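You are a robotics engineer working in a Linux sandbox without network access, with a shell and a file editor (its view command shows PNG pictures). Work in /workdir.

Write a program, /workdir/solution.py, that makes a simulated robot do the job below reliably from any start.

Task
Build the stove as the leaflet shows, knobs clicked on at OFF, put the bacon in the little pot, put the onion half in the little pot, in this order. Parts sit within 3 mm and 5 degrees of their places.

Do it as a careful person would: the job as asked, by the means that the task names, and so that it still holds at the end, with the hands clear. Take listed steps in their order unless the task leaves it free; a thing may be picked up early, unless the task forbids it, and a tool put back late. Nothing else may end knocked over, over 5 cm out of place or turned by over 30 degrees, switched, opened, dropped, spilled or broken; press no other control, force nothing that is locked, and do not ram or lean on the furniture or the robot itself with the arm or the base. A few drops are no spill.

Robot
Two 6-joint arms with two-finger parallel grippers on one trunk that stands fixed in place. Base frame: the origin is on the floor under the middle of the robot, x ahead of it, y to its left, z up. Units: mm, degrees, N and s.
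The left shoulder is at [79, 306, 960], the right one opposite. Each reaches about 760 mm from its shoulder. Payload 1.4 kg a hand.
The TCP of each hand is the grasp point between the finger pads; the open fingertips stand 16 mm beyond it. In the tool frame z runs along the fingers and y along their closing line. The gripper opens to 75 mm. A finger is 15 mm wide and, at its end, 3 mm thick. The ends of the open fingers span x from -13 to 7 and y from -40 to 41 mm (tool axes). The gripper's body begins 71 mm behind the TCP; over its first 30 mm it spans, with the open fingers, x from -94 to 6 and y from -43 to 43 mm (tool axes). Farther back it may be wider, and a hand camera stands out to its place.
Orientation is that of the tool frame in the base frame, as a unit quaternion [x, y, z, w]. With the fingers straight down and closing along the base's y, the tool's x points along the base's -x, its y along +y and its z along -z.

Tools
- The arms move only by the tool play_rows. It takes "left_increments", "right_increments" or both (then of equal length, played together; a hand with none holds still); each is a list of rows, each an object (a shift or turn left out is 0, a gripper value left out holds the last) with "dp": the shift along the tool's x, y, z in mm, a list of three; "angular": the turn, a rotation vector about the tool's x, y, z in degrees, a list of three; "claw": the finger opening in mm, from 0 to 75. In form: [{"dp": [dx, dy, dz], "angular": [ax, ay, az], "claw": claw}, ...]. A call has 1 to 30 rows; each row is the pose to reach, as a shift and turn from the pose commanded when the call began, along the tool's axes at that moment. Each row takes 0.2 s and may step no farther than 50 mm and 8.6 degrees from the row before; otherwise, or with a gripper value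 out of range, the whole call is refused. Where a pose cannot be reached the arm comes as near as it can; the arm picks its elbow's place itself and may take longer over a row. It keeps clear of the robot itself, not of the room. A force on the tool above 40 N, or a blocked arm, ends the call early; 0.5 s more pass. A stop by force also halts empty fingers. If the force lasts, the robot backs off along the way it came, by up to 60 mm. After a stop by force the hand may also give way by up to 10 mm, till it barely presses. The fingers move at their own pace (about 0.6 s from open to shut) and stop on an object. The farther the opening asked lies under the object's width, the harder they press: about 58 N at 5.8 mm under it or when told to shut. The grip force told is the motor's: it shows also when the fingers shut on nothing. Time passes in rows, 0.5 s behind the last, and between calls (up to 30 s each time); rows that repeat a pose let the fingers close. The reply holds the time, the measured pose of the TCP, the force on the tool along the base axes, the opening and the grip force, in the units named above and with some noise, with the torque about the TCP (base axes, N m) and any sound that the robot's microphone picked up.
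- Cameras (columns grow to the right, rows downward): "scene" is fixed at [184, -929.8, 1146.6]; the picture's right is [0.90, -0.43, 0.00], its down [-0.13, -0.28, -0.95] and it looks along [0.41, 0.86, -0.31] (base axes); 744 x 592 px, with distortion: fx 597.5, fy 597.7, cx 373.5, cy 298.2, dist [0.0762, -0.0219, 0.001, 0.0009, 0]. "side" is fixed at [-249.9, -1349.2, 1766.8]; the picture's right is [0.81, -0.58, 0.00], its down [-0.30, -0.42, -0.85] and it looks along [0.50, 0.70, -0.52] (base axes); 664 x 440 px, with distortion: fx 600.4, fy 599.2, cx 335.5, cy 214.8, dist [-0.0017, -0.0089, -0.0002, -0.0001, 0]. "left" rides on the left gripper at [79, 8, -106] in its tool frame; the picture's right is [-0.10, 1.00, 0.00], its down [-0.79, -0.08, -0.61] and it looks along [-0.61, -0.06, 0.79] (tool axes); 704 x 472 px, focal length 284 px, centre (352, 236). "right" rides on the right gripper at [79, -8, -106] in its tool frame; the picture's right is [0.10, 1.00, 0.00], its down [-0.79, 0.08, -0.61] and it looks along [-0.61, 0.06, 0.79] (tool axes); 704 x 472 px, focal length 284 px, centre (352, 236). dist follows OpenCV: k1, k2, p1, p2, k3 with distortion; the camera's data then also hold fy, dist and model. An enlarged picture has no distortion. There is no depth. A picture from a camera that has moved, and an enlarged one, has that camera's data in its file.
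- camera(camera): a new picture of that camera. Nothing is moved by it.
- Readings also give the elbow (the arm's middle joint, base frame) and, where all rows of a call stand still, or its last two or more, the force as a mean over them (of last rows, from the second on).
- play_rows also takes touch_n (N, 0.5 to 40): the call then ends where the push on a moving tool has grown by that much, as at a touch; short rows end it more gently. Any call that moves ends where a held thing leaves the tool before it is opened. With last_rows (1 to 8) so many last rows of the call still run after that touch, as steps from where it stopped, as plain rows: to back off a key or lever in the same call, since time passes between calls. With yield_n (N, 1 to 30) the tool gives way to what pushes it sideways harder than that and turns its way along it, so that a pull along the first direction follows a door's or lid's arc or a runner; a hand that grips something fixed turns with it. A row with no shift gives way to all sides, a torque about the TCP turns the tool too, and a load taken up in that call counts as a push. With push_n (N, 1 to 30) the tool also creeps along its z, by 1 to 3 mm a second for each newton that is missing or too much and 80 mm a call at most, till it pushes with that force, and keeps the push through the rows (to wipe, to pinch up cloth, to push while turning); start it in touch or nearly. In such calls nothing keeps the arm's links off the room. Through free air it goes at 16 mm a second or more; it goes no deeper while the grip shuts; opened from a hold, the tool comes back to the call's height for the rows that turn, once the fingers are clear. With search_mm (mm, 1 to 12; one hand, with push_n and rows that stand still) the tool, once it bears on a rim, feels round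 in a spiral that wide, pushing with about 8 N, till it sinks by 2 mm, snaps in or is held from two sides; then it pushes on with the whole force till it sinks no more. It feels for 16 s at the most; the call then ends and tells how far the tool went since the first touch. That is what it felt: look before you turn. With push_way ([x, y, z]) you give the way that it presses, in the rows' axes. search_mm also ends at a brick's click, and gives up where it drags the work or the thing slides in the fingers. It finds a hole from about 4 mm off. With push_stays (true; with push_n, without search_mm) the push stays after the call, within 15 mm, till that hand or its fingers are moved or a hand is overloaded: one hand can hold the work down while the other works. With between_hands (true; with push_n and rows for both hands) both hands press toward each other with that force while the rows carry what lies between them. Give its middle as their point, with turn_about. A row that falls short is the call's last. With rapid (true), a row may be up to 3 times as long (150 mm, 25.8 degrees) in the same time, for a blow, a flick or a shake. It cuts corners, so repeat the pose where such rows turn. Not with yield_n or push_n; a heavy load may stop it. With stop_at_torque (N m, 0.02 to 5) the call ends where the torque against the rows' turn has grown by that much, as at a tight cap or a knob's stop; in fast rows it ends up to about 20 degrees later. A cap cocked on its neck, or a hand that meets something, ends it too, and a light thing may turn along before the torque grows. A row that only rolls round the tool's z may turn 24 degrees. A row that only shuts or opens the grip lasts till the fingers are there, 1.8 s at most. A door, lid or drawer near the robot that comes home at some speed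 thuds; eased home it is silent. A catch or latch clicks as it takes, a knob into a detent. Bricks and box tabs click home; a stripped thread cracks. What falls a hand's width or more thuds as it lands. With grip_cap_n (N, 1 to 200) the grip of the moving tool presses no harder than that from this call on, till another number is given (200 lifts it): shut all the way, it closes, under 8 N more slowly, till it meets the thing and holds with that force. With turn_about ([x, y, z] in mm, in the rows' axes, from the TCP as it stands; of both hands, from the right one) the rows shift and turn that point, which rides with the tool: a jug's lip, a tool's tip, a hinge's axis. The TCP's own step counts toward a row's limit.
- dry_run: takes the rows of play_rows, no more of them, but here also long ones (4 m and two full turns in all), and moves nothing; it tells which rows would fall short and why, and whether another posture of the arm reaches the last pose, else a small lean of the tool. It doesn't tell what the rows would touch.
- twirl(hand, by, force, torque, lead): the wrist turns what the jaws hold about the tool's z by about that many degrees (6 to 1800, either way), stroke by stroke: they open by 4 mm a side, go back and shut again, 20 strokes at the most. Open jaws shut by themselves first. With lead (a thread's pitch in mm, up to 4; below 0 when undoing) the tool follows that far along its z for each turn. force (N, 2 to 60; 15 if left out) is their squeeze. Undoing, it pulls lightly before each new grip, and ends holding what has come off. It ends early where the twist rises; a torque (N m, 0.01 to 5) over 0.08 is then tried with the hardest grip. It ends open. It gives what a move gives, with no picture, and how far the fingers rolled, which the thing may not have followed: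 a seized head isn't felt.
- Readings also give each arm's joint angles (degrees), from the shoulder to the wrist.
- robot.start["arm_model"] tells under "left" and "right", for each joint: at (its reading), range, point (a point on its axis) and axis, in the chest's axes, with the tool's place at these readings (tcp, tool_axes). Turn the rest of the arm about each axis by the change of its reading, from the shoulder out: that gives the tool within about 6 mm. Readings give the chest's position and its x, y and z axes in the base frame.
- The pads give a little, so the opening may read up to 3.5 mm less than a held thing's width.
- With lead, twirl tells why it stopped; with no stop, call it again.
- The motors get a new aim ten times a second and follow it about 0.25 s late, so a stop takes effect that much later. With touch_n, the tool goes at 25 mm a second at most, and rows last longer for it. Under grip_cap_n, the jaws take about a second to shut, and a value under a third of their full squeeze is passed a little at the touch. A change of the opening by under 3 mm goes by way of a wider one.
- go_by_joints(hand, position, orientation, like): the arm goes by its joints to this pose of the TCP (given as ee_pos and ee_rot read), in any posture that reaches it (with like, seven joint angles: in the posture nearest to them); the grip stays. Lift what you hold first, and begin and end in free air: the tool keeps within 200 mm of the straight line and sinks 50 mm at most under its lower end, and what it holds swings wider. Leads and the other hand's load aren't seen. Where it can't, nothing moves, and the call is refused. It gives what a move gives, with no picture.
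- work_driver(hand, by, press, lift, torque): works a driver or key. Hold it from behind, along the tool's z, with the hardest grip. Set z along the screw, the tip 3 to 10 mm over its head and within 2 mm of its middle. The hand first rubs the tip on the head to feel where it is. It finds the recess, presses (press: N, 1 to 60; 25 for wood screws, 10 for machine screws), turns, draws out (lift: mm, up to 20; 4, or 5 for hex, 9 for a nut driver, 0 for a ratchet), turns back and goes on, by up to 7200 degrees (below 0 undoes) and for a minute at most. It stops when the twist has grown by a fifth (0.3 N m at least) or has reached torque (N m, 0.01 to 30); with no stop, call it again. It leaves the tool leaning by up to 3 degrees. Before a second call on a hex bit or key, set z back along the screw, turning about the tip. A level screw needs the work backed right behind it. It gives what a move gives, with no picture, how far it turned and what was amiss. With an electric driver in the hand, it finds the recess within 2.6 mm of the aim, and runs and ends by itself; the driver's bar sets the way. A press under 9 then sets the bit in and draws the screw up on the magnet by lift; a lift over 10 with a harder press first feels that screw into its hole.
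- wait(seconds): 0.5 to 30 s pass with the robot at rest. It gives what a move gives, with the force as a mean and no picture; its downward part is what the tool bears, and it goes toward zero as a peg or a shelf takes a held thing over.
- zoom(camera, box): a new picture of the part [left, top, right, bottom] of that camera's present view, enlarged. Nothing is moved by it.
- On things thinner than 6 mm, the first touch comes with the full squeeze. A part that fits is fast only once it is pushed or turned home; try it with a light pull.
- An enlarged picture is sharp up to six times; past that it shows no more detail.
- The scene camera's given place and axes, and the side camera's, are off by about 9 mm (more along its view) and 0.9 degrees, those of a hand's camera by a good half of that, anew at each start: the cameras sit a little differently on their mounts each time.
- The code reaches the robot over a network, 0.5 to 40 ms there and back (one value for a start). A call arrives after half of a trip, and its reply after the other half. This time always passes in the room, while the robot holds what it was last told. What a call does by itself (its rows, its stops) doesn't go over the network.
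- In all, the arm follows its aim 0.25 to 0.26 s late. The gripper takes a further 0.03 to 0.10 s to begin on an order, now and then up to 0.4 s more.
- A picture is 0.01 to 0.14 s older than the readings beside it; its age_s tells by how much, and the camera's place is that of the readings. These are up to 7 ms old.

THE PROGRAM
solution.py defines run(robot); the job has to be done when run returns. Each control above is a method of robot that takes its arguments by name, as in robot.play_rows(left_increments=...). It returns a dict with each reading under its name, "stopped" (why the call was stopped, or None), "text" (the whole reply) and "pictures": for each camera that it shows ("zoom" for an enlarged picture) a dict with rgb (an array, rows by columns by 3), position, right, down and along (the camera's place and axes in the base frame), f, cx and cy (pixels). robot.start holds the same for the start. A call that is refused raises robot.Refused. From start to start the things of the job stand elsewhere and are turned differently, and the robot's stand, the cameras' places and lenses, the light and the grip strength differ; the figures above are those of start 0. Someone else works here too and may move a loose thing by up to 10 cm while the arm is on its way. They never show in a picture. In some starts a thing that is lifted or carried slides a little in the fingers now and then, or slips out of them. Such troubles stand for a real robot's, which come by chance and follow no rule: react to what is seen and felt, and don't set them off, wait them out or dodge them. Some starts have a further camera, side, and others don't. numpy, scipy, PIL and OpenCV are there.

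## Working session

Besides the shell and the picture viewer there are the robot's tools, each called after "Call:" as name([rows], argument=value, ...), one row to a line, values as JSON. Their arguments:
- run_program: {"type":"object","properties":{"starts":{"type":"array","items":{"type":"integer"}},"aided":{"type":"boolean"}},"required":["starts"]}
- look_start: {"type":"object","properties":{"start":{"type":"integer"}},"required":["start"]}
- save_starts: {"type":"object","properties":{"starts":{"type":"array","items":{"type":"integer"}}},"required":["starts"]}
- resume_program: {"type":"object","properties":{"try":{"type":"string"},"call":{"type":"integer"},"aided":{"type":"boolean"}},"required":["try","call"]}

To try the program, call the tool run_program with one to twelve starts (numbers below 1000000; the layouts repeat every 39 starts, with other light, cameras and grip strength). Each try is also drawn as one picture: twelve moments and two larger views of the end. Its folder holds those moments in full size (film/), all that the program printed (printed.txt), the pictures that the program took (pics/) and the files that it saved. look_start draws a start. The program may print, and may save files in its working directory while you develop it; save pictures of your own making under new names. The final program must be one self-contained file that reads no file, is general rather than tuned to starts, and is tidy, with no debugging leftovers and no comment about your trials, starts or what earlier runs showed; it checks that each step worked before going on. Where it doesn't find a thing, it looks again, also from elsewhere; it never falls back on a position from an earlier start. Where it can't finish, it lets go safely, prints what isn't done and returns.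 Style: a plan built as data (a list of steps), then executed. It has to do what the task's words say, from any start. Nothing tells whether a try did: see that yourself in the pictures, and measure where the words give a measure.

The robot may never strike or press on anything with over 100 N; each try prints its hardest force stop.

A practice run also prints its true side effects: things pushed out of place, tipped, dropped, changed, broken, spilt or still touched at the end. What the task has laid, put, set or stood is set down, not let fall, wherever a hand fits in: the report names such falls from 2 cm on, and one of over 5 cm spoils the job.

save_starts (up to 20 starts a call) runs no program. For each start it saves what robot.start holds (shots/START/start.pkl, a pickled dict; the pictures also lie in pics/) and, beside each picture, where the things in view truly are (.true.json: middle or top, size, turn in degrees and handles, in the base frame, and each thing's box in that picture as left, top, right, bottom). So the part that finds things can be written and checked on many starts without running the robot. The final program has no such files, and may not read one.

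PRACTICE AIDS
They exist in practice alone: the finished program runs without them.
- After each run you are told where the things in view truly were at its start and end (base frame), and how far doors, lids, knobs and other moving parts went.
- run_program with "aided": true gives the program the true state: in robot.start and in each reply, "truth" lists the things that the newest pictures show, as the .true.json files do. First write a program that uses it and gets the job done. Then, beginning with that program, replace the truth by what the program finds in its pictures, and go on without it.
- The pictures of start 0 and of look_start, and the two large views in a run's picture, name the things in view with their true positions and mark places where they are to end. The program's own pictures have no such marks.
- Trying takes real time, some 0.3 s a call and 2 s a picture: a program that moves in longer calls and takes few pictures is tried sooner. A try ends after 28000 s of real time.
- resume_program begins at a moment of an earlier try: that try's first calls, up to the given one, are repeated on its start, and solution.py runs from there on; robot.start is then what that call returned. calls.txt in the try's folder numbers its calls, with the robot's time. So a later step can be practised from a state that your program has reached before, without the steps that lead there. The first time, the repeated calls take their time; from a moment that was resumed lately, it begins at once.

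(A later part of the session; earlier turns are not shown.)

```bash
cd /workdir && cat src/55_scene.py src/60_seeing.py src/70_planning.py
```

```text
# ---------------------------------------------------------------- what stands where

ROBOT_BLOCKS = [Block(shift(30), 900, (125, 430), 10)] + [
    Block(pose(None, shoulder(side)), 100, radius=70) for side in SIDES.values()]
WORKTOP = 740.0
FAR = (3000.0, 3000.0)


class Thing:
    """A part: loose, with its pose in the base frame, or built in, with its pose on the stove."""

    def __init__(self, kind, frame):
        self.kind, self.frame = kind, frame


def beside(block, points):
    """How far points lie outside a block's outline, and how high above its top."""
    local = carry(inverse(block.frame), points)
    outside = np.abs(local[..., :2]) - block.half
    distance = np.linalg.norm(np.maximum(outside, 0), axis=-1) + np.minimum(outside.max(-1), 0) - block.radius
    return np.abs(distance) - block.wall if block.wall else distance, local[..., 2] - block.top


def placed(blocks, frame):
    return [block._replace(frame=frame @ block.frame) for block in blocks]


def gaps(blocks, tools, points, enough=30.0):
    """The gap between each block and points (with their padding) that ride with each of the tool poses."""
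    world = points[:, :3] @ tools[:, :3, :3].transpose(0, 2, 1) + tools[:, None, :3, 3]
    result = np.full((len(blocks), len(tools)), enough)
    x, y, z = world.transpose(2, 0, 1).astype(np.float32)
    margin = (points[:, 3] + enough).astype(np.float32)
    for row, block in zip(result, blocks):
        (a, b, c), (cx, cy, cz) = block.frame[:3, 2].tolist(), block.frame[:3, 3].tolist()
        size = math.hypot(*block.half) + block.radius + block.wall + margin + 40 * math.hypot(a, b)
        near = ((np.abs(x - cx) < size) & (np.abs(y - cy) < size)
                & (a * x + b * y + c * z < a * cx + b * cy + c * cz + block.top + margin))
        which, point = np.nonzero(near)
        np.minimum.at(row, which, np.maximum(*beside(block, world[which, point])) - points[point, 3])
    return result


class Scene:
    """All that the robot knows of the table."""

    def __init__(self, calibration):
        self.calibration, self.boards, self.loose, self.built = calibration, [], [], []

    @property
    def stove(self):
        return self.calibration.stove

    @property
    def table(self):
        return self.stove[2, 3] - STOVE_HEIGHT

    @property
    def pot(self):
        return next(thing for thing in self.built if thing.kind is POT)

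    def things(self, *without):
        """Kind and pose in the base frame of each part."""
        return ([(thing.kind, thing.frame) for thing in self.loose if thing not in without]
                + [(thing.kind, self.stove @ thing.frame) for thing in self.built if thing not in without])

    def build_in(self, thing, seat):
        self.loose.remove(thing)
        self.built.append(thing)
        thing.frame = seat

    def lacking(self, name=None):
        """How many parts, or how many of that name, are not known."""
        known = [kind.name for kind, _ in self.things()]
        return sum(number - known.count(kinds[0].name) for kinds, number in PARTS if name in (None, kinds[0].name))

    def taken(self, kind, frame):
        """Whether a known part is in the way of one that would lie there."""
        return any(length((place - frame)[:2, 3]) < 0.82 * (other.radius + kind.radius) for other, place in self.things())

    def bodies(self, *without):
        return [(kind.shape, frame) for kind, frame in self.things(*without)]

    def extent(self):
        """Two corners of the part of the table that the stove and the boards take up."""
        corners = np.vstack([carry(self.stove, rectangle(*STOVE_HALF, 0))]
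                            + [carry(board, rectangle(*BOARD_HALF, 0)) for board in self.boards])
        return corners.min(0)[:2], corners.max(0)[:2]

    def blocks(self, without=None):
        """All obstacles. The hand stays in front of the leaflet and the clutter, and near the boards."""
        low, high = self.extent()
        blocks = ROBOT_BLOCKS + placed(STOVE_BLOCKS, self.stove) + [
            Block(HOME, self.table, FAR),
            Block(pose(rot_y(-63), (high[0] + 25, 0, self.table)), 0, FAR),
            Block(pose(rot_x(90), (0, high[1] + 170, 0)), 0, FAR),
            Block(pose(rot_x(-90), (0, low[1] - 300, 0)), 0, FAR)]
        for board in self.boards:
            blocks += placed(BOARD_BLOCKS, board)
        for kind, frame in self.things(without):
            blocks += placed(kind.blocks, frame)
        return blocks

    def ledges(self):
        """The level faces over the table on which a part may lie: the boards, the stove and what is built on it."""
        built = [Block(self.stove @ thing.frame, POT_FLOOR if thing.kind is POT else thing.kind.height,
                       radius=thing.kind.radius) for thing in self.built if thing.kind.name not in FOOD]
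        return [BOARD_BLOCKS[0]._replace(frame=at) for at in self.boards] + placed(STOVE_BLOCKS, self.stove) + built

    def grounded(self, places):
        """Points on the surface at these places (x, y)."""
        points = np.concatenate([places, np.full_like(places[..., :1], self.table)], -1)
        for ledge in self.ledges():
            points[..., 2] = np.where(beside(ledge, points)[0] < 0, ledge.frame[2, 3] + ledge.top, points[..., 2])
        return points

    def rests(self, kind, place, yaw):
        """The poses in which a part may lie about there: flat, or leaning on a board's edge."""
        round_about = self.grounded(place[:2] + np.vstack([circle(11, 0), 0 * UP])[:, :2])
        frames = [pose(rot_z(yaw), (*place[:2], level)) for level in np.unique(round_about[:, 2])]
        for ledge in self.ledges()[:len(self.boards)]:
            distance, *steps = beside(ledge, np.r_[place[:2], 0] + np.eye(4, 3, -1)[:3])[0]
            outward = unit(np.r_[np.array(steps) - distance, 0])
            profile = kind.shape.edges[:, :3] @ np.c_[outward @ rot_z(yaw), UP]
            extent = -profile[profile[:, 1] < BOARD_HEIGHT - 1, 0].min()
            for lean in range(3, 40) if -8 < distance < extent + 3 else ():
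                away, height = (profile @ rot_z(lean)[:2, :2]).T
                if (height[away < -np.clip(distance, 2, extent - 3)] - height.min() > BOARD_HEIGHT - 0.3).all():
                    rotation = turn(np.cross(UP, outward) * lean) @ rot_z(yaw)
                    frames.append(pose(rotation, (*place[:2], self.table - height.min())))
                    break
        return frames

    def free_spots(self, thing):
        """Flat places between and on the boards where a part can be set down for a while."""
        low, high = self.extent()
        radius = thing.kind.radius
        spots = self.grounded(floor_grid(low + [radius - 35, radius], high - radius, 30).reshape(-1, 2))
        rim = self.grounded(spots[:, None, :2] + circle(radius + 6, 0)[:, :2])
        free = (np.ptp(rim[..., 2], axis=1) < 1) & (spots[:, 2] < self.table + 2 * BOARD_HEIGHT)
        for block in self.blocks(thing):
            distance, height = beside(block, spots)
            free &= (distance > radius + (14 if thing.kind is not POT else 26)) | (height > -1) | (
                (height > -BOARD_HEIGHT - 1) & (distance > radius + 6))
        return spots[free]


# ---------------------------------------------------------------- finding things in pictures

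GOOD_FIT, POOR_FIT = 0.45, 0.36
SLID = 1.25


def best_fit(fits):
    return max(fits, key=lambda fit: fit.score, default=Fit(HOME, 0.0, 0, None))


def fit_stove_about(view, frame, turns, bodies=((STOVE, HOME),), others=()):
    """The best fit of the stove some centimetres round a pose, turned by about one of the angles."""
    starts = slide(view, bodies, [frame @ pose(rot_z(yaw)) for yaw in turns], 60, others, grain=3, keep=3)
    fits = [refine([view], bodies, start, spread(15, 4), others, reach=8) for _, start in starts]
    return best_fit(fit for fit in fits if fit.count > 100)


def find_stove(view):
    """The best fit of the stove anywhere within reach."""
    places = floor_grid((250, -500), (800, 700), 16)
    origins = np.dstack([places, np.full(places.shape[:2], WORKTOP + STOVE_HEIGHT)])
    turns = [yaw + half for yaw in range(-12, 13, 6) for half in (0, 180)]
    yaws = range(0, 180, 12)
    likely = likely_places(colour_match([view], STOVE_COLOURS, origins, yaws), origins, yaws, 3)
    return best_fit(fit_stove_about(view, frame, turns) for _, frame in likely)


def fit_stove(scene, view):
    """The stove, with the parts that are fast on it, near where it is expected in the view."""
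    arm, doubt = view.arm, np.sqrt(np.diag(scene.calibration.doubt(view)))
    fast = [thing for thing in scene.built if thing.kind.name not in (POT.name, *FOOD)]
    bodies = [(STOVE, HOME)] + [(thing.kind.shape, thing.frame) for thing in fast]
    others = scene.bodies(arm.held, *fast) + ([(arm.held.kind.shape, arm.tool @ arm.grip)] if arm.held else [])
    if doubt[:3].max() > 8:
        return fit_stove_about(view, scene.stove, range(-8, 9, 4), bodies, others)
    prior = spread(3 * doubt[:3] + 1, 3 * doubt[3:] + 0.4)
    starts = slide(view, bodies, [scene.stove], 4 * doubt[:3].max() + 6, others, grain=2, keep=2)
    fits = [refine([view], bodies, scene.stove, prior, others, 6 if doubt[:3].max() > 3 else 3, start)
            for _, start in starts]
    return best_fit(fit for fit in fits if fit.count > 40)


def fit_near(view, kind, expected, prior, others, tries, reach):
    """The fit of a part that should be at expected; where that is poor, the tries are slid over the view."""
    bodies = [(kind.shape, HOME)]
    fit = refine([view], bodies, expected, prior, others, reach=2.5)
    if fit.score > GOOD_FIT + 0.15:
        return fit
    return best_fit([fit] + [refine([view], bodies, start, 4 * prior, others, reach=2)
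                             for _, start in slide(view, bodies, tries, reach, others, keep=4)])


def fit_in_hand(view, kind, tool, grip):
    """The fit of a held part: about as it was gripped, unless it has clearly turned or slid between the pads."""
    def refined(start, mm, degrees):
        rates = np.kron(np.eye(2), tool[:3, :3]) @ lever(np.eye(3), grip[:3, 3])
        prior = rates @ spread((mm, 0.7, mm), (2.5, degrees, 2.5)) @ rates.T
        return refine([view], bodies, tool @ grip, prior, reach=2.5, start=start)

    def worth(fit):
        return (fit.score - 0.25) * fit.count * (abs((inverse(tool) @ fit.frame @ inverse(grip))[1, 3]) < 3.5)

    bodies = [(kind.shape, HOME)]
    kept = refined(None, 0.6, 2)
    turns = itertools.product((0, -4, 4), sorted(range(-24, 25, 4), key=abs), (0, -4, 4))
    tries = [tool @ pose(turn(angles)) @ grip for angles in turns] if kept.score < GOOD_FIT + 0.2 else [tool @ grip]
    starts = [None] + [start for reach in (3, 14) for _, start in slide(view, bodies, tries, reach, keep=5)]
    slid = max((refined(start, 5, 10) for start in starts), key=worth)
    debug_note("   kept/slid", kept.score, kept.count, slid.score, slid.count, worth(slid) / max(worth(kept), 1))  #DBG
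    return slid if worth(slid) > SLID * worth(kept) else kept


def fit_handles(views, fit, others, known=None):
    """The pot's fit turned to where its handles show clearly; else as it is known to be turned, or with a poor score."""
    bodies, fixed = [(POT.shape, HOME)], spread(0.3, (0.2, 0.2, 4))
    fits = [refine(views, bodies, fit.frame @ pose(rot_z(yaw)), fixed, others, reach=2) for yaw in range(0, 180, 6)]
    worths, yaws = np.array([((turned.score - 0.3) * turned.count, yaw_of(turned.frame)) for turned in fits]).T
    best = np.argmax(worths)
    if worths[best] > worths[np.abs(wrap(yaws - yaws[best], 180)) > 10].max() + 8:
        return refine(views, bodies, fits[best].frame, spread(1.5, (0.5, 0.5, 2)), others, reach=1.5)
    if known is not None and length((fit.frame - known)[:2, 3]) < 8:
        return fit._replace(frame=fit.frame @ pose(rot_z(yaw_of(known) - yaw_of(fit.frame))))
    return fit._replace(score=min(fit.score, POOR_FIT))


def find_board(scene, views, side):
    """The best fit of a board on that side of the stove."""
    middle, yaws = scene.stove[:2, 3] + [0, side * 390], range(-8, 9, 2)
    places = floor_grid(middle - 200, middle + 200, 4)
    origins = np.dstack([places, np.full(places.shape[:2], scene.table)])
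    prior, others = spread((15, 15, 0.5), (0.1, 0.1, 3)), [(STOVE, scene.stove)]
    return best_fit(refine(views, [(BOARD, HOME)], frame, prior, others, reach=8)
                    for _, frame in likely_places(outline_match(views, BOARD_OUTLINE, origins, yaws), origins, yaws, 8))


def fit_part(scene, views, kind, frames, reach, others, keep=4):
    """The best fit of a part that rests as one of the frames does, within reach (mm) of there."""
    view, bodies, fits = views[0], [(kind.shape, HOME)], []
    eye = view.frame[:3, 3]
    for _, start in slide(view, bodies, frames, reach, others, grain=1.5, keep=keep):
        height = min(frames, key=lambda frame: np.abs(frame - start)[:3, :3].sum())[2, 3]
        place = eye + (start[:3, 3] - eye) * (height - eye[2]) / (start[2, 3] - eye[2])
        for rest in scene.rests(kind, place, yaw_of(start)):
            if abs(lean_of(rest) - lean_of(start)) < 16:
                place = eye + (start[:3, 3] - eye) * (rest[2, 3] - eye[2]) / (start[2, 3] - eye[2])
                lean, slack = (6.0, 3.0) if lean_of(rest) > 1 else (0.6, 1.0)
                prior = spread((6, 6, slack), (lean, lean, 12 if kind.period else lean))
                fit = refine(views, bodies, pose(rest[:3, :3], place), prior, others, reach=2.5)
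                fits.append(fit._replace(score=fit.score - 0.002 * lean))
    return best_fit(fits)


def fit_any_turn(scene, views, kind, place, reach, others):
    """The best fit of a part near a place, however it is turned."""
    yaws = range(0, kind.period, 15 if kind.radius < 40 else 8) or [0]
    frames = [rest for yaw in yaws for rest in scene.rests(kind, place, yaw)]
    fit = fit_part(scene, views, kind, frames, reach, others, keep=4 if kind.period else 2)
    if kind.period and kind is not POT and fit.score > 0.2:
        frames = [fit.frame @ pose(rot_z(yaw)) for yaw in yaws]
        fit = best_fit([fit, fit_part(scene, views, kind, frames, 2, others)])
    return fit


def fit_askew(view, kind, fit, others):
    """The fit as it is if it is good; else the best one near it, however the part leans."""
    if fit.score > GOOD_FIT + 0.12 or not fit.count:
        return fit
    lean, bodies = math.degrees(math.atan(0.85 * BOARD_HEIGHT / kind.radius)), [(kind.shape, HOME)]
    leans = [turn(rot_z(way)[0] * lean * share) for way in range(0, 360, 30) for share in (0.5, 1.1)]
    yaws = yaw_of(fit.frame) + np.array([0, -7, 7] if kind.period else [0])
    frames = [fit.frame] + [pose(leant @ rot_z(yaw), fit.frame[:3, 3]) for leant in leans for yaw in yaws]
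    free = best_fit(refine([view], bodies, start, spread(4, 5), others)
                    for _, start in slide(view, bodies, frames, 10, others, keep=6))
    return best_fit([fit, free._replace(score=free.score - 0.04)])


def clearest_views(views, kind, place, others):
    """The few views that show most of a part at that place, the best first."""
    def worth(view):
        return len(view.contour([(kind.shape, pose(None, place))], others)) / length(view.frame[:3, 3] - place)

    ranked = sorted(((worth(view), view) for view in views), key=lambda pair: -pair[0])
    return [view for value, view in ranked[:3] if value > 0.4 * ranked[0][0]]


def identify(scene, views, kinds, place, closely=False, itself=None):
    """The best (score, part) near a place for a part that lies in one of these ways."""
    others = [(STOVE, scene.stove)] + [body for body in scene.bodies(itself) if length(body[1][:3, 3] - place) < 220]
    clear, found = clearest_views(views, kinds[0], place, others), [(0.0, Thing(kinds[0], shift(*place)))]
    for kind in kinds if clear else ():
        fit = fit_any_turn(scene, clear, kind, place, 25 if closely else 14, others)
        fit = fit_askew(clear[0], kind, fit, others) if closely else fit
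        fit = fit_handles(clear, fit, others) if kind is POT and fit.score > 0.3 else fit
        found.append((fit.score, Thing(kind, fit.frame)))
    return max(found, key=lambda pair: pair[0])


def find_parts(scene, views, kinds):
    """What may be parts of these kinds, where no known thing is, as (colour match, score, part); the best first."""
    low, high = scene.extent()
    origins = scene.grounded(floor_grid((max(low[0] - 110, 180), low[1] - 230), high + [0, 170], 5))
    found = []
    for match, frame in likely_places(colour_match(views, kinds[0].colours, origins, [0]), origins, [0], 16):
        if len(found) < scene.lacking(kinds[0].name) + 3 and match > 0.1 and not scene.taken(kinds[0], frame):
            found.append((match, *identify(scene, views, kinds, frame[:3, 3])))
            debug_note("candidate", found[-1][2].kind.name, frame[:3, 3], match, found[-1][1], found[-1][2].frame[:3, 3], lean_of(found[-1][2].frame), yaw_of(found[-1][2].frame))  #DBG
    return sorted(found, key=lambda entry: -entry[0] - 2 * entry[1])


# ---------------------------------------------------------------- choosing holds and routes

HOVER, FINGER_GAP = 50.0, 4.0
RELAY_COST, UNSAFE_COST = 9.0, 70.0

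# Heights above the pot's floor at which food may be let go where the hand does not fit in, with their costs.
DROPS, LONGEST_FALL = ((0, 0), (7, 2), (13, 4), (17, 8), (24, 24), (32, 30), (39, 38)), 42

# A place for a part: its pose on the stove, the turns that are as good, how high above it the part meets its
# guide, and its cost.
Goal = namedtuple("Goal", "seat turns entry cost")

# One carry. hold is the tool's pose on the part, landing the part's pose on the stove when it is set down.
Leg = namedtuple("Leg", "cost arm hold width landing entry final")


def crowding(blocks, tools, width):
    """The cost of each tool pose from how near the hand comes to obstacles."""
    free = gaps(blocks, tools, hand_points(width), enough=10.0)
    return (1.5 * np.maximum(3 - free, 0) ** 2 + (10 - free) / 10).sum(0)


def opening(blocks, tool, width):
    """How far to open the fingers round a part, so that they have room on both their sides."""
    least = crowding(blocks, tool[None], width + 2 * FINGER_GAP)
    for gap in (10.0, 8.0, 6.0, 5.0):
        if crowding(blocks, tool[None], width + 3 * gap) < least + 1:
            return min(width + 2 * gap, OPEN)
    return width + 2 * FINGER_GAP


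def posture_costs(arm, tools):
    """The cost of each tool pose from how awkward it is for the arm; endless if out of reach."""
    joints, raised = arm.joints_for(tools), arm.joints_for(shift(z=0.6 * HOVER) @ tools)
    elbow, sway, roll = (joints[..., k] - arm.offsets[k] for k in (2, 4, 5))
    costs = (np.maximum(62 - elbow, elbow - 130).clip(0) / 14) ** 2 + ((sway - 90) / 30) ** 2 + (roll / 70) ** 2
    for failed in arm.shunned:
        near = np.linalg.norm(tools[:, :3, 3] - failed[:3, 3], axis=1) < 30
        costs += 8 * near * np.exp(6 * ((tools[:, :3, :3] * failed[:3, :3]).sum((1, 2)) - 3))
    return np.where((arm.spare(joints) > 4) & (arm.spare(raised) > 1), costs, np.inf)


def hold_costs(arms, kind, frame, turns, blocks):
    """The cost of each hold on a part that stands at frame and is turned, by turn, arm, azimuth and variant."""
    tools, allowed = frame @ kind.holds.poses, np.isfinite(kind.holds.costs)
    wanted = np.any([np.roll(allowed, angle // AZIMUTHS.step, 0) for angle in turns], 0)
    costs = np.full((len(arms), *wanted.shape), np.inf)
    costs[:, wanted] = [posture_costs(arm, tools[wanted]) for arm in arms]
    for width in np.unique(kind.holds.widths) if blocks else ():
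        chosen = (costs.min(0) < 25) & (kind.holds.widths == width)
        costs[:, chosen] += crowding(blocks, tools[chosen], width + 2 * FINGER_GAP)
        costs[:, ~chosen & (kind.holds.widths == width)] = np.inf
    return np.array([np.roll(costs, -angle // AZIMUTHS.step, 1) for angle in turns])


def leant(kind, place, lean):
    """The pose of a part that touches down at a place with its top leant towards the robot."""
    rotation = rot_y(-lean)
    height = kind.radius * rotation[2, 0] + kind.height / 2 * rotation[2, 2]
    return pose(rotation, place + height * UP) @ shift(z=-kind.height / 2)


def plan_leg(scene, arms, thing, goals):
    """The next carry on a part's cheapest way to one of its goals.

    Where no hand can take it there in one hold, it is first set down where it can be taken anew.
    """
    kind, blocks = thing.kind, scene.blocks(thing)
    take = hold_costs(arms, kind, thing.frame, [0], blocks)[0] + kind.holds.costs
    take += [np.abs(arm.joints_for(thing.frame @ kind.holds.poses) - arm.joints).sum(-1).clip(0, 90) / 30
             for arm in arms]

    def cheapest(costs, goal, final):
        which, arm, azimuth, variant = np.unravel_index(np.argmin(costs), costs.shape)
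        return Leg(costs.min(), arms[arm], kind.holds.poses[azimuth, variant], kind.holds.widths[variant],
                   goal.seat @ pose(rot_z(goal.turns[which])), goal.entry, final)

    legs, finish = [], np.full_like(take, np.inf)
    for goal in sorted(goals, key=lambda goal: goal.cost):
        if goal.cost < finish.min() + 4:
            put = 2 * hold_costs(arms, kind, scene.stove @ goal.seat, goal.turns, blocks) + goal.cost
            legs.append(cheapest(take + put, goal, True))
            finish = np.minimum(finish, put.min(0) + kind.holds.costs)

    def relay(spot, lean, obstacles):
        seat, turns = leant(kind, spot, lean), range(0, 360 if lean else kind.period or 360, 10)
        there = hold_costs(arms, kind, shift(*spot), turns, obstacles)
        onward = (there + finish).min((1, 2, 3), keepdims=True) + RELAY_COST + lean
        there = hold_costs(arms, kind, seat, turns, obstacles) if lean else there
        return cheapest(take + there + onward, Goal(inverse(scene.stove) @ seat, turns, 0.0, 0.0), False)

    for lean in (0, 20):
        if min(leg.cost for leg in legs) > take.min() + finish.min() + RELAY_COST + lean:
            bounds = sorted(((relay(spot, lean, []).cost, *spot) for spot in scene.free_spots(thing)))
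            for bound, *spot in bounds[:25]:
                if bound + 2 < min(leg.cost for leg in legs):
                    legs.append(relay(np.array(spot), lean, blocks))
    return min(legs, key=lambda leg: leg.cost)


def goals_in_pot(scene, kind):
    """Places in the pot for a piece of food, with room left for another; low, level and far ones cost least."""
    floor = carry(scene.stove @ scene.pot.frame, POT_FLOOR * UP)
    inside = [(other, frame[:3, 3]) for other, frame in scene.things(*scene.loose) if other.name in FOOD]
    places = np.vstack([circle(POT_FLOOR_RADIUS - kind.radius - 4, 0), circle(19, 0)[:12 * bool(inside)]])
    goals = []
    for place, (drop, fall_cost), lean in itertools.product(places, DROPS, (0, 18, 36)):
        touch = max((other.radius + kind.radius + 1 - length((there - floor - place)[:2]) for other, there in inside),
                    default=0)
        cost = max(touch, 0) ** 2 / 2 if inside else 1 - place[0] / length(place)
        seat = inverse(scene.stove) @ leant(kind, floor + place + drop * UP, lean)
        fall = carry(seat, UP * kind.height / 2)[2] - kind.height / 2 - scene.pot.frame[2, 3] - POT_FLOOR
        if fall < LONGEST_FALL:
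            goals.append(Goal(seat, ALL_ROUND, POT.height - POT_FLOOR - drop, cost + fall_cost + lean / 2.5))
    return goals


def goals_of(scene, step, kind):
    if step.seat is None:
        return goals_in_pot(scene, kind)
    return [Goal(step.seat, range(0, 360, kind.period or 10), step.entry, 0.0)]
```

```bash
cd /workdir && cat src/80_actions.py src/90_run.py
```

```text
# ---------------------------------------------------------------- doing the work

# Stances of a hand: azimuth (outward) and distance from its shoulder, height, tilt and twist.
PARKED = (35, 250, 1000, 0, 0)
LOOKOUTS = ((12, 225, 1000, -8, 0), (12, 380, 1020, 3, 0), (-35, 400, 1020, 5, 0), (-35, 235, 1000, -8, 0))
MORE_LOOKOUTS = ((28, 300, 990, -5, -25), (-10, 310, 960, -5, 0), (-55, 330, 980, 0, 20))
FAST, STEADY, SLOW = 45, 18, 7
TRIES = 9

# Where a part is aimed, outward and sideways of its place, each time that it has not found its guide.
PROBES = ((0, 0, 0), (0, 0, 0), (-1.8, 0, 0), (1.8, 0, 0), (0, 1.8, 0), (0, -1.8, 0))


class Builder:
    """Looks at the table and moves the parts, one arm at a time."""

    def __init__(self, robot):
        self.calibration = Calibration()
        self.arms = [Arm(robot, hand, self.calibration) for hand in SIDES]
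        self.scene = Scene(self.calibration)
        self.working, self.aim, self.last_seen, self.stove_lost = self.arms[0], None, None, False
        self.ruled_out, self.begun, self.troubled = [], None, False

    # -- moving

    def travel(self, arm, goal, **options):
        """Lift the hand, take it over whatever stands in its way, and bring it down to a pose."""
        self.use(arm)
        start, points, routes = arm.tool, hand_points(OPEN), []
        if arm.held:
            underside = np.vstack([circle(arm.held.kind.radius, 0, 24), circle(arm.held.kind.radius / 2, 0)])
            points = np.vstack([points, np.c_[carry(arm.grip, underside), np.zeros(len(underside))]])
        blocks = self.scene.blocks(arm.held)
        for height in max(start[2, 3] + 15, goal[2, 3]) + np.arange(0, 200, 15):
            up, down = arm.straight(start, 0, height - start[2, 3]), arm.straight(goal, height - goal[2, 3], 0)
            across = np.array([arm.pose_of(joints) for joints in np.linspace(up[-1], down[0], 30)])
            crowded = ((25 - gaps(blocks, across, points, enough=25.0).min(1)) ** 2).sum()
            routes.append((crowded + height / 3, up, down))
            if crowded < 5:
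                break
        _, up, down = min(routes, key=lambda route: route[0])
        arm.trim = np.zeros(6)
        arm.glide((up[1:], STEADY), (down[:1], FAST), (down[1:], STEADY), **options)

    def stand(self, arm, azimuth, distance, height, *more):
        """Take the open hand to a stance, or as much higher as it takes to keep clear."""
        if not self.scene.boards:
            self.use(arm)
            return arm.glide(([arm.stance(azimuth, distance, height, *more)], FAST), rest=2)
        tools = np.array([arm.pose_of(arm.stance(azimuth, distance, height + up, *more)) for up in range(0, 106, 15)])
        free = gaps(self.scene.blocks(), tools, hand_points(OPEN), enough=20.0).min(0)
        return self.travel(arm, tools[np.argmax(free)], rest=2, claw=OPEN)

    def use(self, arm):
        """Make room for this arm by parking the other one."""
        if self.working is not arm:
            self.stand(self.working, *PARKED)
        self.working = arm

    # -- looking

    def look_round(self, arm, stances):
        views = []
        for stance in stances:
            self.stand(arm, *stance)
            views.append(arm.look())
        return views

    def look_down(self, arm, point, height, short=15, tilt=5, twist=0, size=None):
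        """A view from a hand at that height above a point, and short of it."""
        way = (point - shoulder(arm.side))[:2]
        azimuth, distance = arm.side * heading(way) - twist / 5, max(length(way) - short, 235)
        self.stand(arm, azimuth, distance, point[2] + height, tilt, twist, point)
        return arm.look(point, size)

    def sight_stove(self, view):
        """Correct the calibration by the stove as the view shows it; give the fit."""
        fit = fit_stove(self.scene, view)
        debug_note("   stove", fit.score, fit.count, difference(fit.frame, self.scene.stove))  #DBG
        if fit.score > GOOD_FIT:
            self.calibration.absorb(view, fit)
        return fit

    def discover_stove(self, arm):
        """Look round for the stove, wherever it stands; give the views."""
        views, found = [], []
        for stances in (LOOKOUTS, MORE_LOOKOUTS):
            views += self.look_round(arm, stances)
            found += [(find_stove(view), view) for view in views[len(found):]]
            fit, view = max(found, key=lambda pair: (pair[0].score - 0.3) * pair[0].count)
            if fit.score > GOOD_FIT and fit.count > 300:
                self.calibration.put_stove(fit.frame)
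                self.calibration.absorb(view, fit)
                self.stove_lost = False
                return views
        raise Trouble(f"the {arm.hand} camera does not show the stove")

    def calibrate(self, arm, views):
        """Look at the stove from three sides, and take in the other views of it as well; give all views."""
        close = []
        for how in ((190, 60, 10, 0), (140, 70, 10, 35), (140, 120, 25, -35)):
            close.append(self.look_down(arm, self.scene.stove[:3, 3], *how))
            self.sight_stove(close[-1])
        for view in views:
            self.calibration.moved(arm.side, math.inf)
            self.sight_stove(arm.place(view))
        return views + close

    def survey(self):
        """Find the stove, the boards and the parts."""
        for arm in self.arms:
            arm.anchor(arm.stance(*PARKED))
        self.scene.loose = []
        left, right = self.arms
        views = self.calibrate(left, self.discover_stove(left))
        views += self.calibrate(right, self.look_round(right, LOOKOUTS))
        boards = []
        for arm in self.arms:
            fit = find_board(self.scene, [view.arm.place(view) for view in views], arm.side)
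            if fit.score < POOR_FIT:
                views += self.look_round(arm, MORE_LOOKOUTS)
                fit = find_board(self.scene, views, arm.side)
            boards.append(fit.frame)
            debug_note("board", fit.score, fit.frame[:3, 3] - self.scene.stove[:3, 3])  #DBG
        self.scene.boards = boards
        self.take_stock(views)
        self.search(MORE_LOOKOUTS)
        debug_note("survey", self.calibration.state[:4], [(t.kind.name, t.frame[:3, 3]) for t in self.scene.loose])  #DBG
        return True

    def examine(self, kinds, place):
        """Go and look whether a part of these kinds lies at a place; give the score and the part."""
        arm = min(self.arms, key=lambda arm: length(place - shoulder(arm.side)) - 60 * (arm is self.working))
        view = self.look_down(arm, place, 115, size=2 * kinds[0].radius + 80)
        score, thing = identify(self.scene, [view], kinds, place, closely=True)
        debug_fit("examine", view, thing.kind, Fit(thing.frame, score, 0, None), pose(None, place), [])  #DBG
        return score, thing

    def take_stock(self, views):
        """Search the views for all parts whose places are not known, and look closely at what is in doubt."""
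        scene = self.scene
        for kinds, _ in PARTS:
            name = kinds[0].name
            for match, score, thing in find_parts(scene, views, kinds) if scene.lacking(name) else ():
                place = thing.frame[:3, 3]
                tried = any(other == name and length(there - place) < 20 for other, there in self.ruled_out)
                if tried or not scene.lacking(name) or scene.taken(thing.kind, thing.frame) or match + 2 * score < 0.8:
                    continue
                if score < (GOOD_FIT if match > 0.7 else GOOD_FIT + 0.1):
                    score, thing = self.examine(kinds, place)
                if score > GOOD_FIT and not scene.taken(thing.kind, thing.frame):
                    scene.loose.append(thing)
                else:
                    self.ruled_out.append((name, place))

    def search(self, *rounds):
        """While parts are lacking, look for them: where one was last seen, then from the rounds of stances."""
        place, self.last_seen = self.last_seen, None
        if place is not None and self.scene.lacking():
            self.take_stock([self.look_down(self.working, place, 190, short) for short in (70, -30)])
        for stances, arm in itertools.product(rounds, sorted(self.arms, key=lambda arm: arm is not self.working)):
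            if self.scene.lacking():
                self.take_stock(self.look_round(arm, stances))
        self.ruled_out = []

    def forget(self, thing):
        """Count a part as lacking, to be looked for round its last place."""
        self.scene.loose.remove(thing)
        self.last_seen, self.aim = self.scene.grounded(thing.frame[None, :2, 3])[0], None

    def inspect(self, arm, thing):
        """Measure a loose part from close by."""
        kind, scene, place = thing.kind, self.scene, thing.frame[:3, 3]
        view = arm.look(carry(thing.frame, UP * kind.height / 2), 2 * kind.radius + 60)
        others = [(STOVE, scene.stove), *scene.bodies(thing)]
        fit = fit_part(scene, [view], kind, [thing.frame, *scene.rests(kind, place, yaw_of(thing.frame))], 12, others)
        if fit.score < GOOD_FIT + 0.15:
            free = refine([view], [(kind.shape, HOME)], thing.frame, spread(4, 5), others)
            turned = fit_any_turn(scene, [view], kind, place, 25, others)
            fit = fit_askew(view, kind, best_fit([fit, turned, free._replace(score=free.score - 0.06)]), others)
        if kind is POT:
            fit = fit_handles([view], fit, others, thing.frame)
        debug_fit("inspect", view, kind, fit, thing.frame, others)  #DBG
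        if fit.score < GOOD_FIT:
            self.forget(thing)
            raise Trouble(f"the {kind.name} is not where it was")
        thing.frame = fit.frame

    def measure_grip(self, view):
        """Find how the held part sits in the hand."""
        arm = view.arm
        fit = fit_in_hand(view, arm.held.kind, arm.tool, arm.grip)
        debug_fit("in hand", view, arm.held.kind, fit, arm.tool @ arm.grip, [], arm.tool)  #DBG
        if fit.score < GOOD_FIT:
            raise Trouble(f"the {arm.held.kind.name} does not show in the hand")
        arm.grip = inverse(arm.tool) @ fit.frame

    def find_food(self, view, thing, landing):
        """Measure a piece of food that should lie at landing; tell whether it is in the pot."""
        scene, kinds = self.scene, next(kinds for kinds, _ in PARTS if kinds[0].name == thing.kind.name)
        score, seen = identify(scene, [view], kinds, scene.grounded((scene.stove @ landing)[None, :2, 3])[0], True, thing)
        debug_fit("check", view, seen.kind, Fit(seen.frame, score, 0, None), scene.stove @ landing, [])  #DBG
        if score > POOR_FIT:
            thing.kind, thing.frame = seen.kind, seen.frame
        return score > POOR_FIT and length((seen.frame - scene.stove @ scene.pot.frame)[:2, 3]) < POT_FLOOR_RADIUS

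    def measure_seat(self, view, thing, landing):
        """Measure a part that should sit at landing; give how far it is off, or None if it does not show there."""
        kind, scene = thing.kind, self.scene
        place, others = scene.stove @ landing, [(STOVE, scene.stove), *scene.bodies(thing)]
        tries = [place @ pose(rot_z(yaw)) for yaw in ((0, -8, 8) if kind.period else (0,))]
        fit = fit_near(view, kind, place, spread(2.5, (3, 3, 4)), others, tries, 15)
        if kind is POT:
            fit = fit_handles([view], fit, others)
        debug_fit("check", view, kind, fit, place, others, scene.stove)  #DBG
        if fit.score < GOOD_FIT:
            return None
        thing.frame = fit.frame
        off = difference(inverse(scene.stove) @ fit.frame, landing)
        return np.r_[off[:5], wrap(off[5], kind.period) if kind.period else 0.0]

    # -- handling

    def approach(self, things, step):
        """Bring a hand over the part that is easiest to take to its place, and plan its carry from a close look."""
        seen = None
        for _ in range(5):
            leg, thing = min(((plan_leg(self.scene, self.arms, thing, goals_of(self.scene, step, thing.kind)), thing)
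                              for thing in things), key=lambda pair: pair[0].cost)
            debug_note(" leg", thing.kind.name, leg.arm.hand, leg.cost, "tilt", 180 - lean_of(leg.hold), "final", leg.final, leg.arm.joints_for(thing.frame @ leg.hold), leg.arm.joints_for(self.scene.stove @ leg.landing @ leg.hold))  #DBG
            if leg.cost > UNSAFE_COST:
                self.forget(thing)
                raise Trouble(f"the {thing.kind.name} cannot be carried to its place from where it seems to be")
            things, self.aim = [thing], thing.frame @ leg.hold
            hover = thing.frame @ shift(z=HOVER) @ leg.hold
            off = difference(hover, leg.arm.tool)
            if seen is leg.arm and length(off[:3]) < 25 and length(off[3:]) < 25:
                return thing, leg
            self.travel(leg.arm, hover, claw=OPEN)
            self.inspect(leg.arm, thing)
            seen = leg.arm
        raise Trouble(f"no hold on the {thing.kind.name} was found")

    def take(self, thing, leg):
        """Close the fingers on a part."""
        arm, kind, tool = leg.arm, thing.kind, thing.frame @ leg.hold
        way = arm.straight(tool, 30, 0, thing.frame[:3, 2])
        arm.glide((way[:1], STEADY), (way[1:], SLOW), claw=opening(self.scene.blocks(thing), tool, leg.width))
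        for _ in range(3):
            miss = difference(arm.tool, tool)
            debug_note("   take miss", miss)  #DBG
            if length(miss[:2]) < 1.8 and abs(miss[2] - 0.2) < 1.4 or miss[2] > 6:
                break
            arm.correct(arm.aimed(np.zeros(3), tool[:3, 3]))
        if length(difference(arm.tool, tool)[:3]) > 5:
            raise Trouble(f"the fingers did not get round the {kind.name}")
        arm.play([arm.order], claw=0, grip_cap_n=kind.squeeze)
        debug_note("   gripped", arm.width, leg.width, arm.reply[arm.hand + "_finger_force"], difference(arm.tool, tool))  #DBG
        if not 0.78 * leg.width < arm.width < leg.width + 4.5:
            raise Trouble(f"the fingers did not close on the {kind.name}")
        arm.held, arm.grip, arm.heard = thing, inverse(arm.tool) @ thing.frame, ""
        arm.grip[1, 3] = inverse(leg.hold)[1, 3]

    def lower(self, arm, landing, entry):
        """Line the held part up over its guide and let it down; give how far it stays off its landing."""
        aim, shoulder_only = max(entry - 2.5, 0), np.eye(6)[1]
        first = arm.nearly(shift(z=aim) @ landing @ inverse(arm.grip))
        rise = shoulder_only / jacobian(arm.side, first, landing[:3, 3])[2, 1]
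        arm.glide(([first + rise * (entry - aim + 7 if entry else 12)], SLOW))
        for _ in range(4):
            first = arm.aimed(arm.grip[:3, 3], landing[:3, 3] + aim * UP)
            debug_note("   line up", first - arm.joints)  #DBG
            if np.abs(first - arm.joints)[3:].max() < 0.2:
                break
            arm.correct(np.where(shoulder_only, arm.joints, first))
        first = np.where(shoulder_only, first, arm.joints)
        if not entry:
            arm.correct(first + 6 * rise)
        misses = []
        for depth in (aim + 2, aim + 6) if entry else (1, 4):
            way = arm.straight(arm.pose_of(first), 0, -depth) if aim > 5 else [first, first - rise * depth]
            arm.glide((way[-1:] if misses else way, 0.6 * SLOW))
            misses.append(difference(arm.tool @ arm.grip, landing))
            debug_note("   lowered", misses[-1], arm.reply[arm.hand + "_wrist_force"])  #DBG
            if misses[-1][2] < (1.2 if entry else 1.8):
                break
        return np.r_[misses[0][:2], misses[-1][2]]

    def press(self, arm):
        """Push the held knob down, harder and harder, till it clicks."""
        seated = arm.joints
        for push in (6, 9, 11):
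            if "snap" not in arm.heard:
                arm.follow([seated], push=push)
                debug_note("   push", push, difference(arm.tool, arm.pose_of(seated)), arm.reply[arm.hand + "_wrist_force"])  #DBG
        if "snap" not in arm.heard:
            raise Trouble("the knob did not click")

    def set_down(self, leg):
        """Carry the held part to its landing and let it go there."""
        arm, scene, kind = leg.arm, self.scene, leg.arm.held.kind
        self.aim = scene.stove @ leg.landing @ leg.hold
        self.travel(arm, scene.stove @ leg.landing @ shift(z=leg.entry + 22) @ inverse(arm.grip))
        miss, outward = np.zeros(3), rot_z(heading(self.aim[:3, 3] - shoulder(arm.side)))
        for probe in PROBES if leg.entry else PROBES[:2]:
            view = arm.look()
            self.measure_grip(view)
            fit = self.sight_stove(view)
            if fit.count > 250 and fit.score < POOR_FIT:
                self.stove_lost = True
                raise Trouble("the stove is not where it was")
            aside = outward @ probe - 0.6 * miss * [1, 1, 0]
            miss = self.lower(arm, shift(*aside) @ scene.stove @ leg.landing, leg.entry)
            if miss[2] < (max(3.0, leg.entry / 2) if leg.entry and probe != PROBES[-1] else 7):
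                break
            arm.glide((arm.straight(arm.tool, 0, leg.entry + 22 - miss[2]), STEADY))
        else:
            raise Trouble(f"the {kind.name} does not go down on its place")
        if kind is KNOB and leg.final:
            self.press(arm)
        self.let_go(arm, leg.entry)

    def let_go(self, arm, entry=0.0):
        """Relax the arm, open the fingers and draw them back."""
        thing, arm.held, arm.trim = arm.held, None, np.zeros(6)
        arm.follow([arm.joints], rest=0)
        thing.frame = arm.tool @ arm.grip
        arm.play([arm.order], claw=opening(self.scene.blocks(thing), arm.tool, arm.width + 1.5))
        arm.glide((arm.straight(arm.tool, 0, 20), SLOW), (arm.straight(arm.tool, 35, entry + HOVER), STEADY))

    def check(self, arm, thing, landing):
        """Look at a part on the stove, from up to three sides; if it sits as it should, count it as built in."""
        scene, kind, self.aim, offs = self.scene, thing.kind, None, []
        arm.play([arm.order], claw=OPEN)
        for twist in (0, 35, -35):
            if twist or kind.name in (POT.name, *FOOD):
                view = self.look_down(arm, (scene.stove @ landing)[:3, 3], 140, 0 if kind.name in FOOD else 40, 5, twist)
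            else:
                view = arm.look()
            self.sight_stove(view)
            if kind.name in FOOD:
                if self.find_food(view, thing, landing):
                    return scene.build_in(thing, inverse(scene.stove) @ thing.frame)
            elif (off := self.measure_seat(view, thing, landing)) is not None:
                offs.append(off)
                off = np.mean(offs[-2:], 0)
                misfit = max(length(off[:2]) / 2.2, abs(off[2]) / 2.7, length(off[3:5]) / 3.5, abs(off[5]) / 3.8)
                if kind is KNOB or misfit < (0.7 if len(offs) == 1 and twist >= 0 else 1):
                    return scene.build_in(thing, nudged(landing, off * [1, 1, 0, 0, 0, 1]))
                if len(offs) > 1 and misfit > 1.5:
                    break
        raise Trouble(f"the {kind.name} does not sit right")

    def check_again(self, step):
        """Look whether the part of an earlier step still sits right; if not, it counts as loose again."""
        thing = next(thing for thing in self.scene.built if thing.kind.name == step.name)
        seats = [step.seat @ pose(rot_z(yaw)) for yaw in range(0, 360, thing.kind.period)]
        landing = min(seats, key=lambda seat: length(difference(seat, thing.frame)))
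        self.scene.built.remove(thing)
        self.scene.loose.append(thing)
        thing.frame = self.scene.stove @ thing.frame
        self.check(self.working, thing, landing)

    def recover(self):
        """After trouble: put back what the hand still holds, draw the hand back and give it a fresh order."""
        arm = self.working
        if self.aim is not None:
            arm.shunned.append(self.aim)
        self.aim = None
        if arm.held and arm.width < 2:
            arm.held.frame = arm.tool @ arm.grip
            self.forget(arm.held)
        elif arm.held:
            try:
                arm.glide((arm.straight(arm.tool, 0, 15), SLOW))
                self.travel(arm, shift(z=25) @ arm.held.frame @ inverse(arm.grip))
                self.lower(arm, arm.held.frame, 0.0)
                self.let_go(arm)
            except Trouble as trouble:
                print(trouble)
        arm.held, arm.trim = None, np.zeros(6)
        arm.play([arm.order], claw=min(arm.width + 10, OPEN))
        arm.glide((arm.straight(arm.tool, 0, 45), STEADY))
        arm.anchor(arm.motors)

    def persist(self, action, *arguments):
        """Repeat an action till it tells whether it has worked, and recover from each trouble on the way."""
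        for _ in range(TRIES):
            try:
                if self.troubled:
                    self.recover()
                    self.troubled = False
                if (outcome := action(*arguments)) is not None:
                    return outcome
            except Trouble as trouble:
                print(trouble)
                debug_note("TROUBLE", trouble)  #DBG
                self.troubled = True
        return False

    def work_on(self, step):
        """Take a step of the plan one carry further; tell whether it is done, or None while it goes on."""
        scene = self.scene
        debug_note("STEP", step.words, time.time() - DBG["t0"])  #DBG
        if step.again and any(thing.kind.name == step.name for thing in scene.built):
            self.check_again(step)
            return True
        if self.stove_lost:
            self.calibrate(self.working, self.discover_stove(self.working))
        if self.last_seen is not None or not any(loose.kind.name == step.name for loose in scene.loose):
            self.search(LOOKOUTS, MORE_LOOKOUTS)
        things = [loose for loose in scene.loose if loose.kind.name == step.name]
        if not things:
            return False
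        begun = [loose for loose in things if loose is self.begun or loose.frame[2, 3] > scene.table + 40]
        thing, leg = self.approach(begun or things, step)
        self.begun = thing
        self.take(thing, leg)
        self.set_down(leg)
        if leg.final:
            self.check(leg.arm, thing, leg.landing)
            return True
        thing.frame = pose(rot_z(yaw_of(thing.frame)), scene.grounded(thing.frame[None, :2, 3])[0])
        return None

    def retire(self):
        """Park the working arm."""
        self.use(None)
        return True


# ---------------------------------------------------------------- the plan

# seat is the part's pose on the stove (None: in the pot); entry is how high above it the part meets its guide.
# A step marked again looks at a part that is in its place already, and sets it anew only if it has shifted.
Step = namedtuple("Step", "words name seat entry again", defaults=(False,))

PLAN = [
    Step("click the left knob on at OFF", KNOB.name, shift(*STEMS[0], 3.3), 12.7),
    Step("click the right knob on at OFF", KNOB.name, shift(*STEMS[1], 3.3), 12.7),
    Step("put an alloy base on the left tube", BASE.name, shift(*BURNERS[0], 5.0), 14.2),
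    Step("put an alloy base on the right tube", BASE.name, shift(*BURNERS[1], 5.0), 14.2),
    Step("put a brass ring on the left base", RING.name, shift(*BURNERS[0], 16.6), 6.6),
    Step("put a brass ring on the right base", RING.name, shift(*BURNERS[1], 16.6), 6.6),
    Step("put a black cover on the left ring", COVER.name, shift(*BURNERS[0], 23.8), 4.5),
    Step("put a black cover on the right ring", COVER.name, shift(*BURNERS[1], 23.8), 4.5),
    Step("put a pan support round the left burner", SUPPORT.name, shift(*BURNERS[0], 0.0), 4.9),
    Step("put a pan support round the right burner", SUPPORT.name, shift(*BURNERS[1], 0.0), 4.9),
    Step("put the little pot on the right support", POT.name, shift(*BURNERS[1], 49.9), 0.0),
    Step("put the bacon in the little pot", BACON.name, None, 0.0),
    Step("put the onion half in the little pot", ONION.name, None, 0.0),
    Step("see that the little pot still sits right", POT.name, shift(*BURNERS[1], 49.9), 0.0, True),
]


def run(robot):
    robot = debug_start(robot)  #DBG
    builder, done = Builder(robot), 0
    if builder.persist(builder.survey):
        while done < len(PLAN) and builder.persist(builder.work_on, PLAN[done]):
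            done += 1
    builder.persist(builder.retire)
    for step in PLAN[done:]:
        print("not done:", step.words)
```

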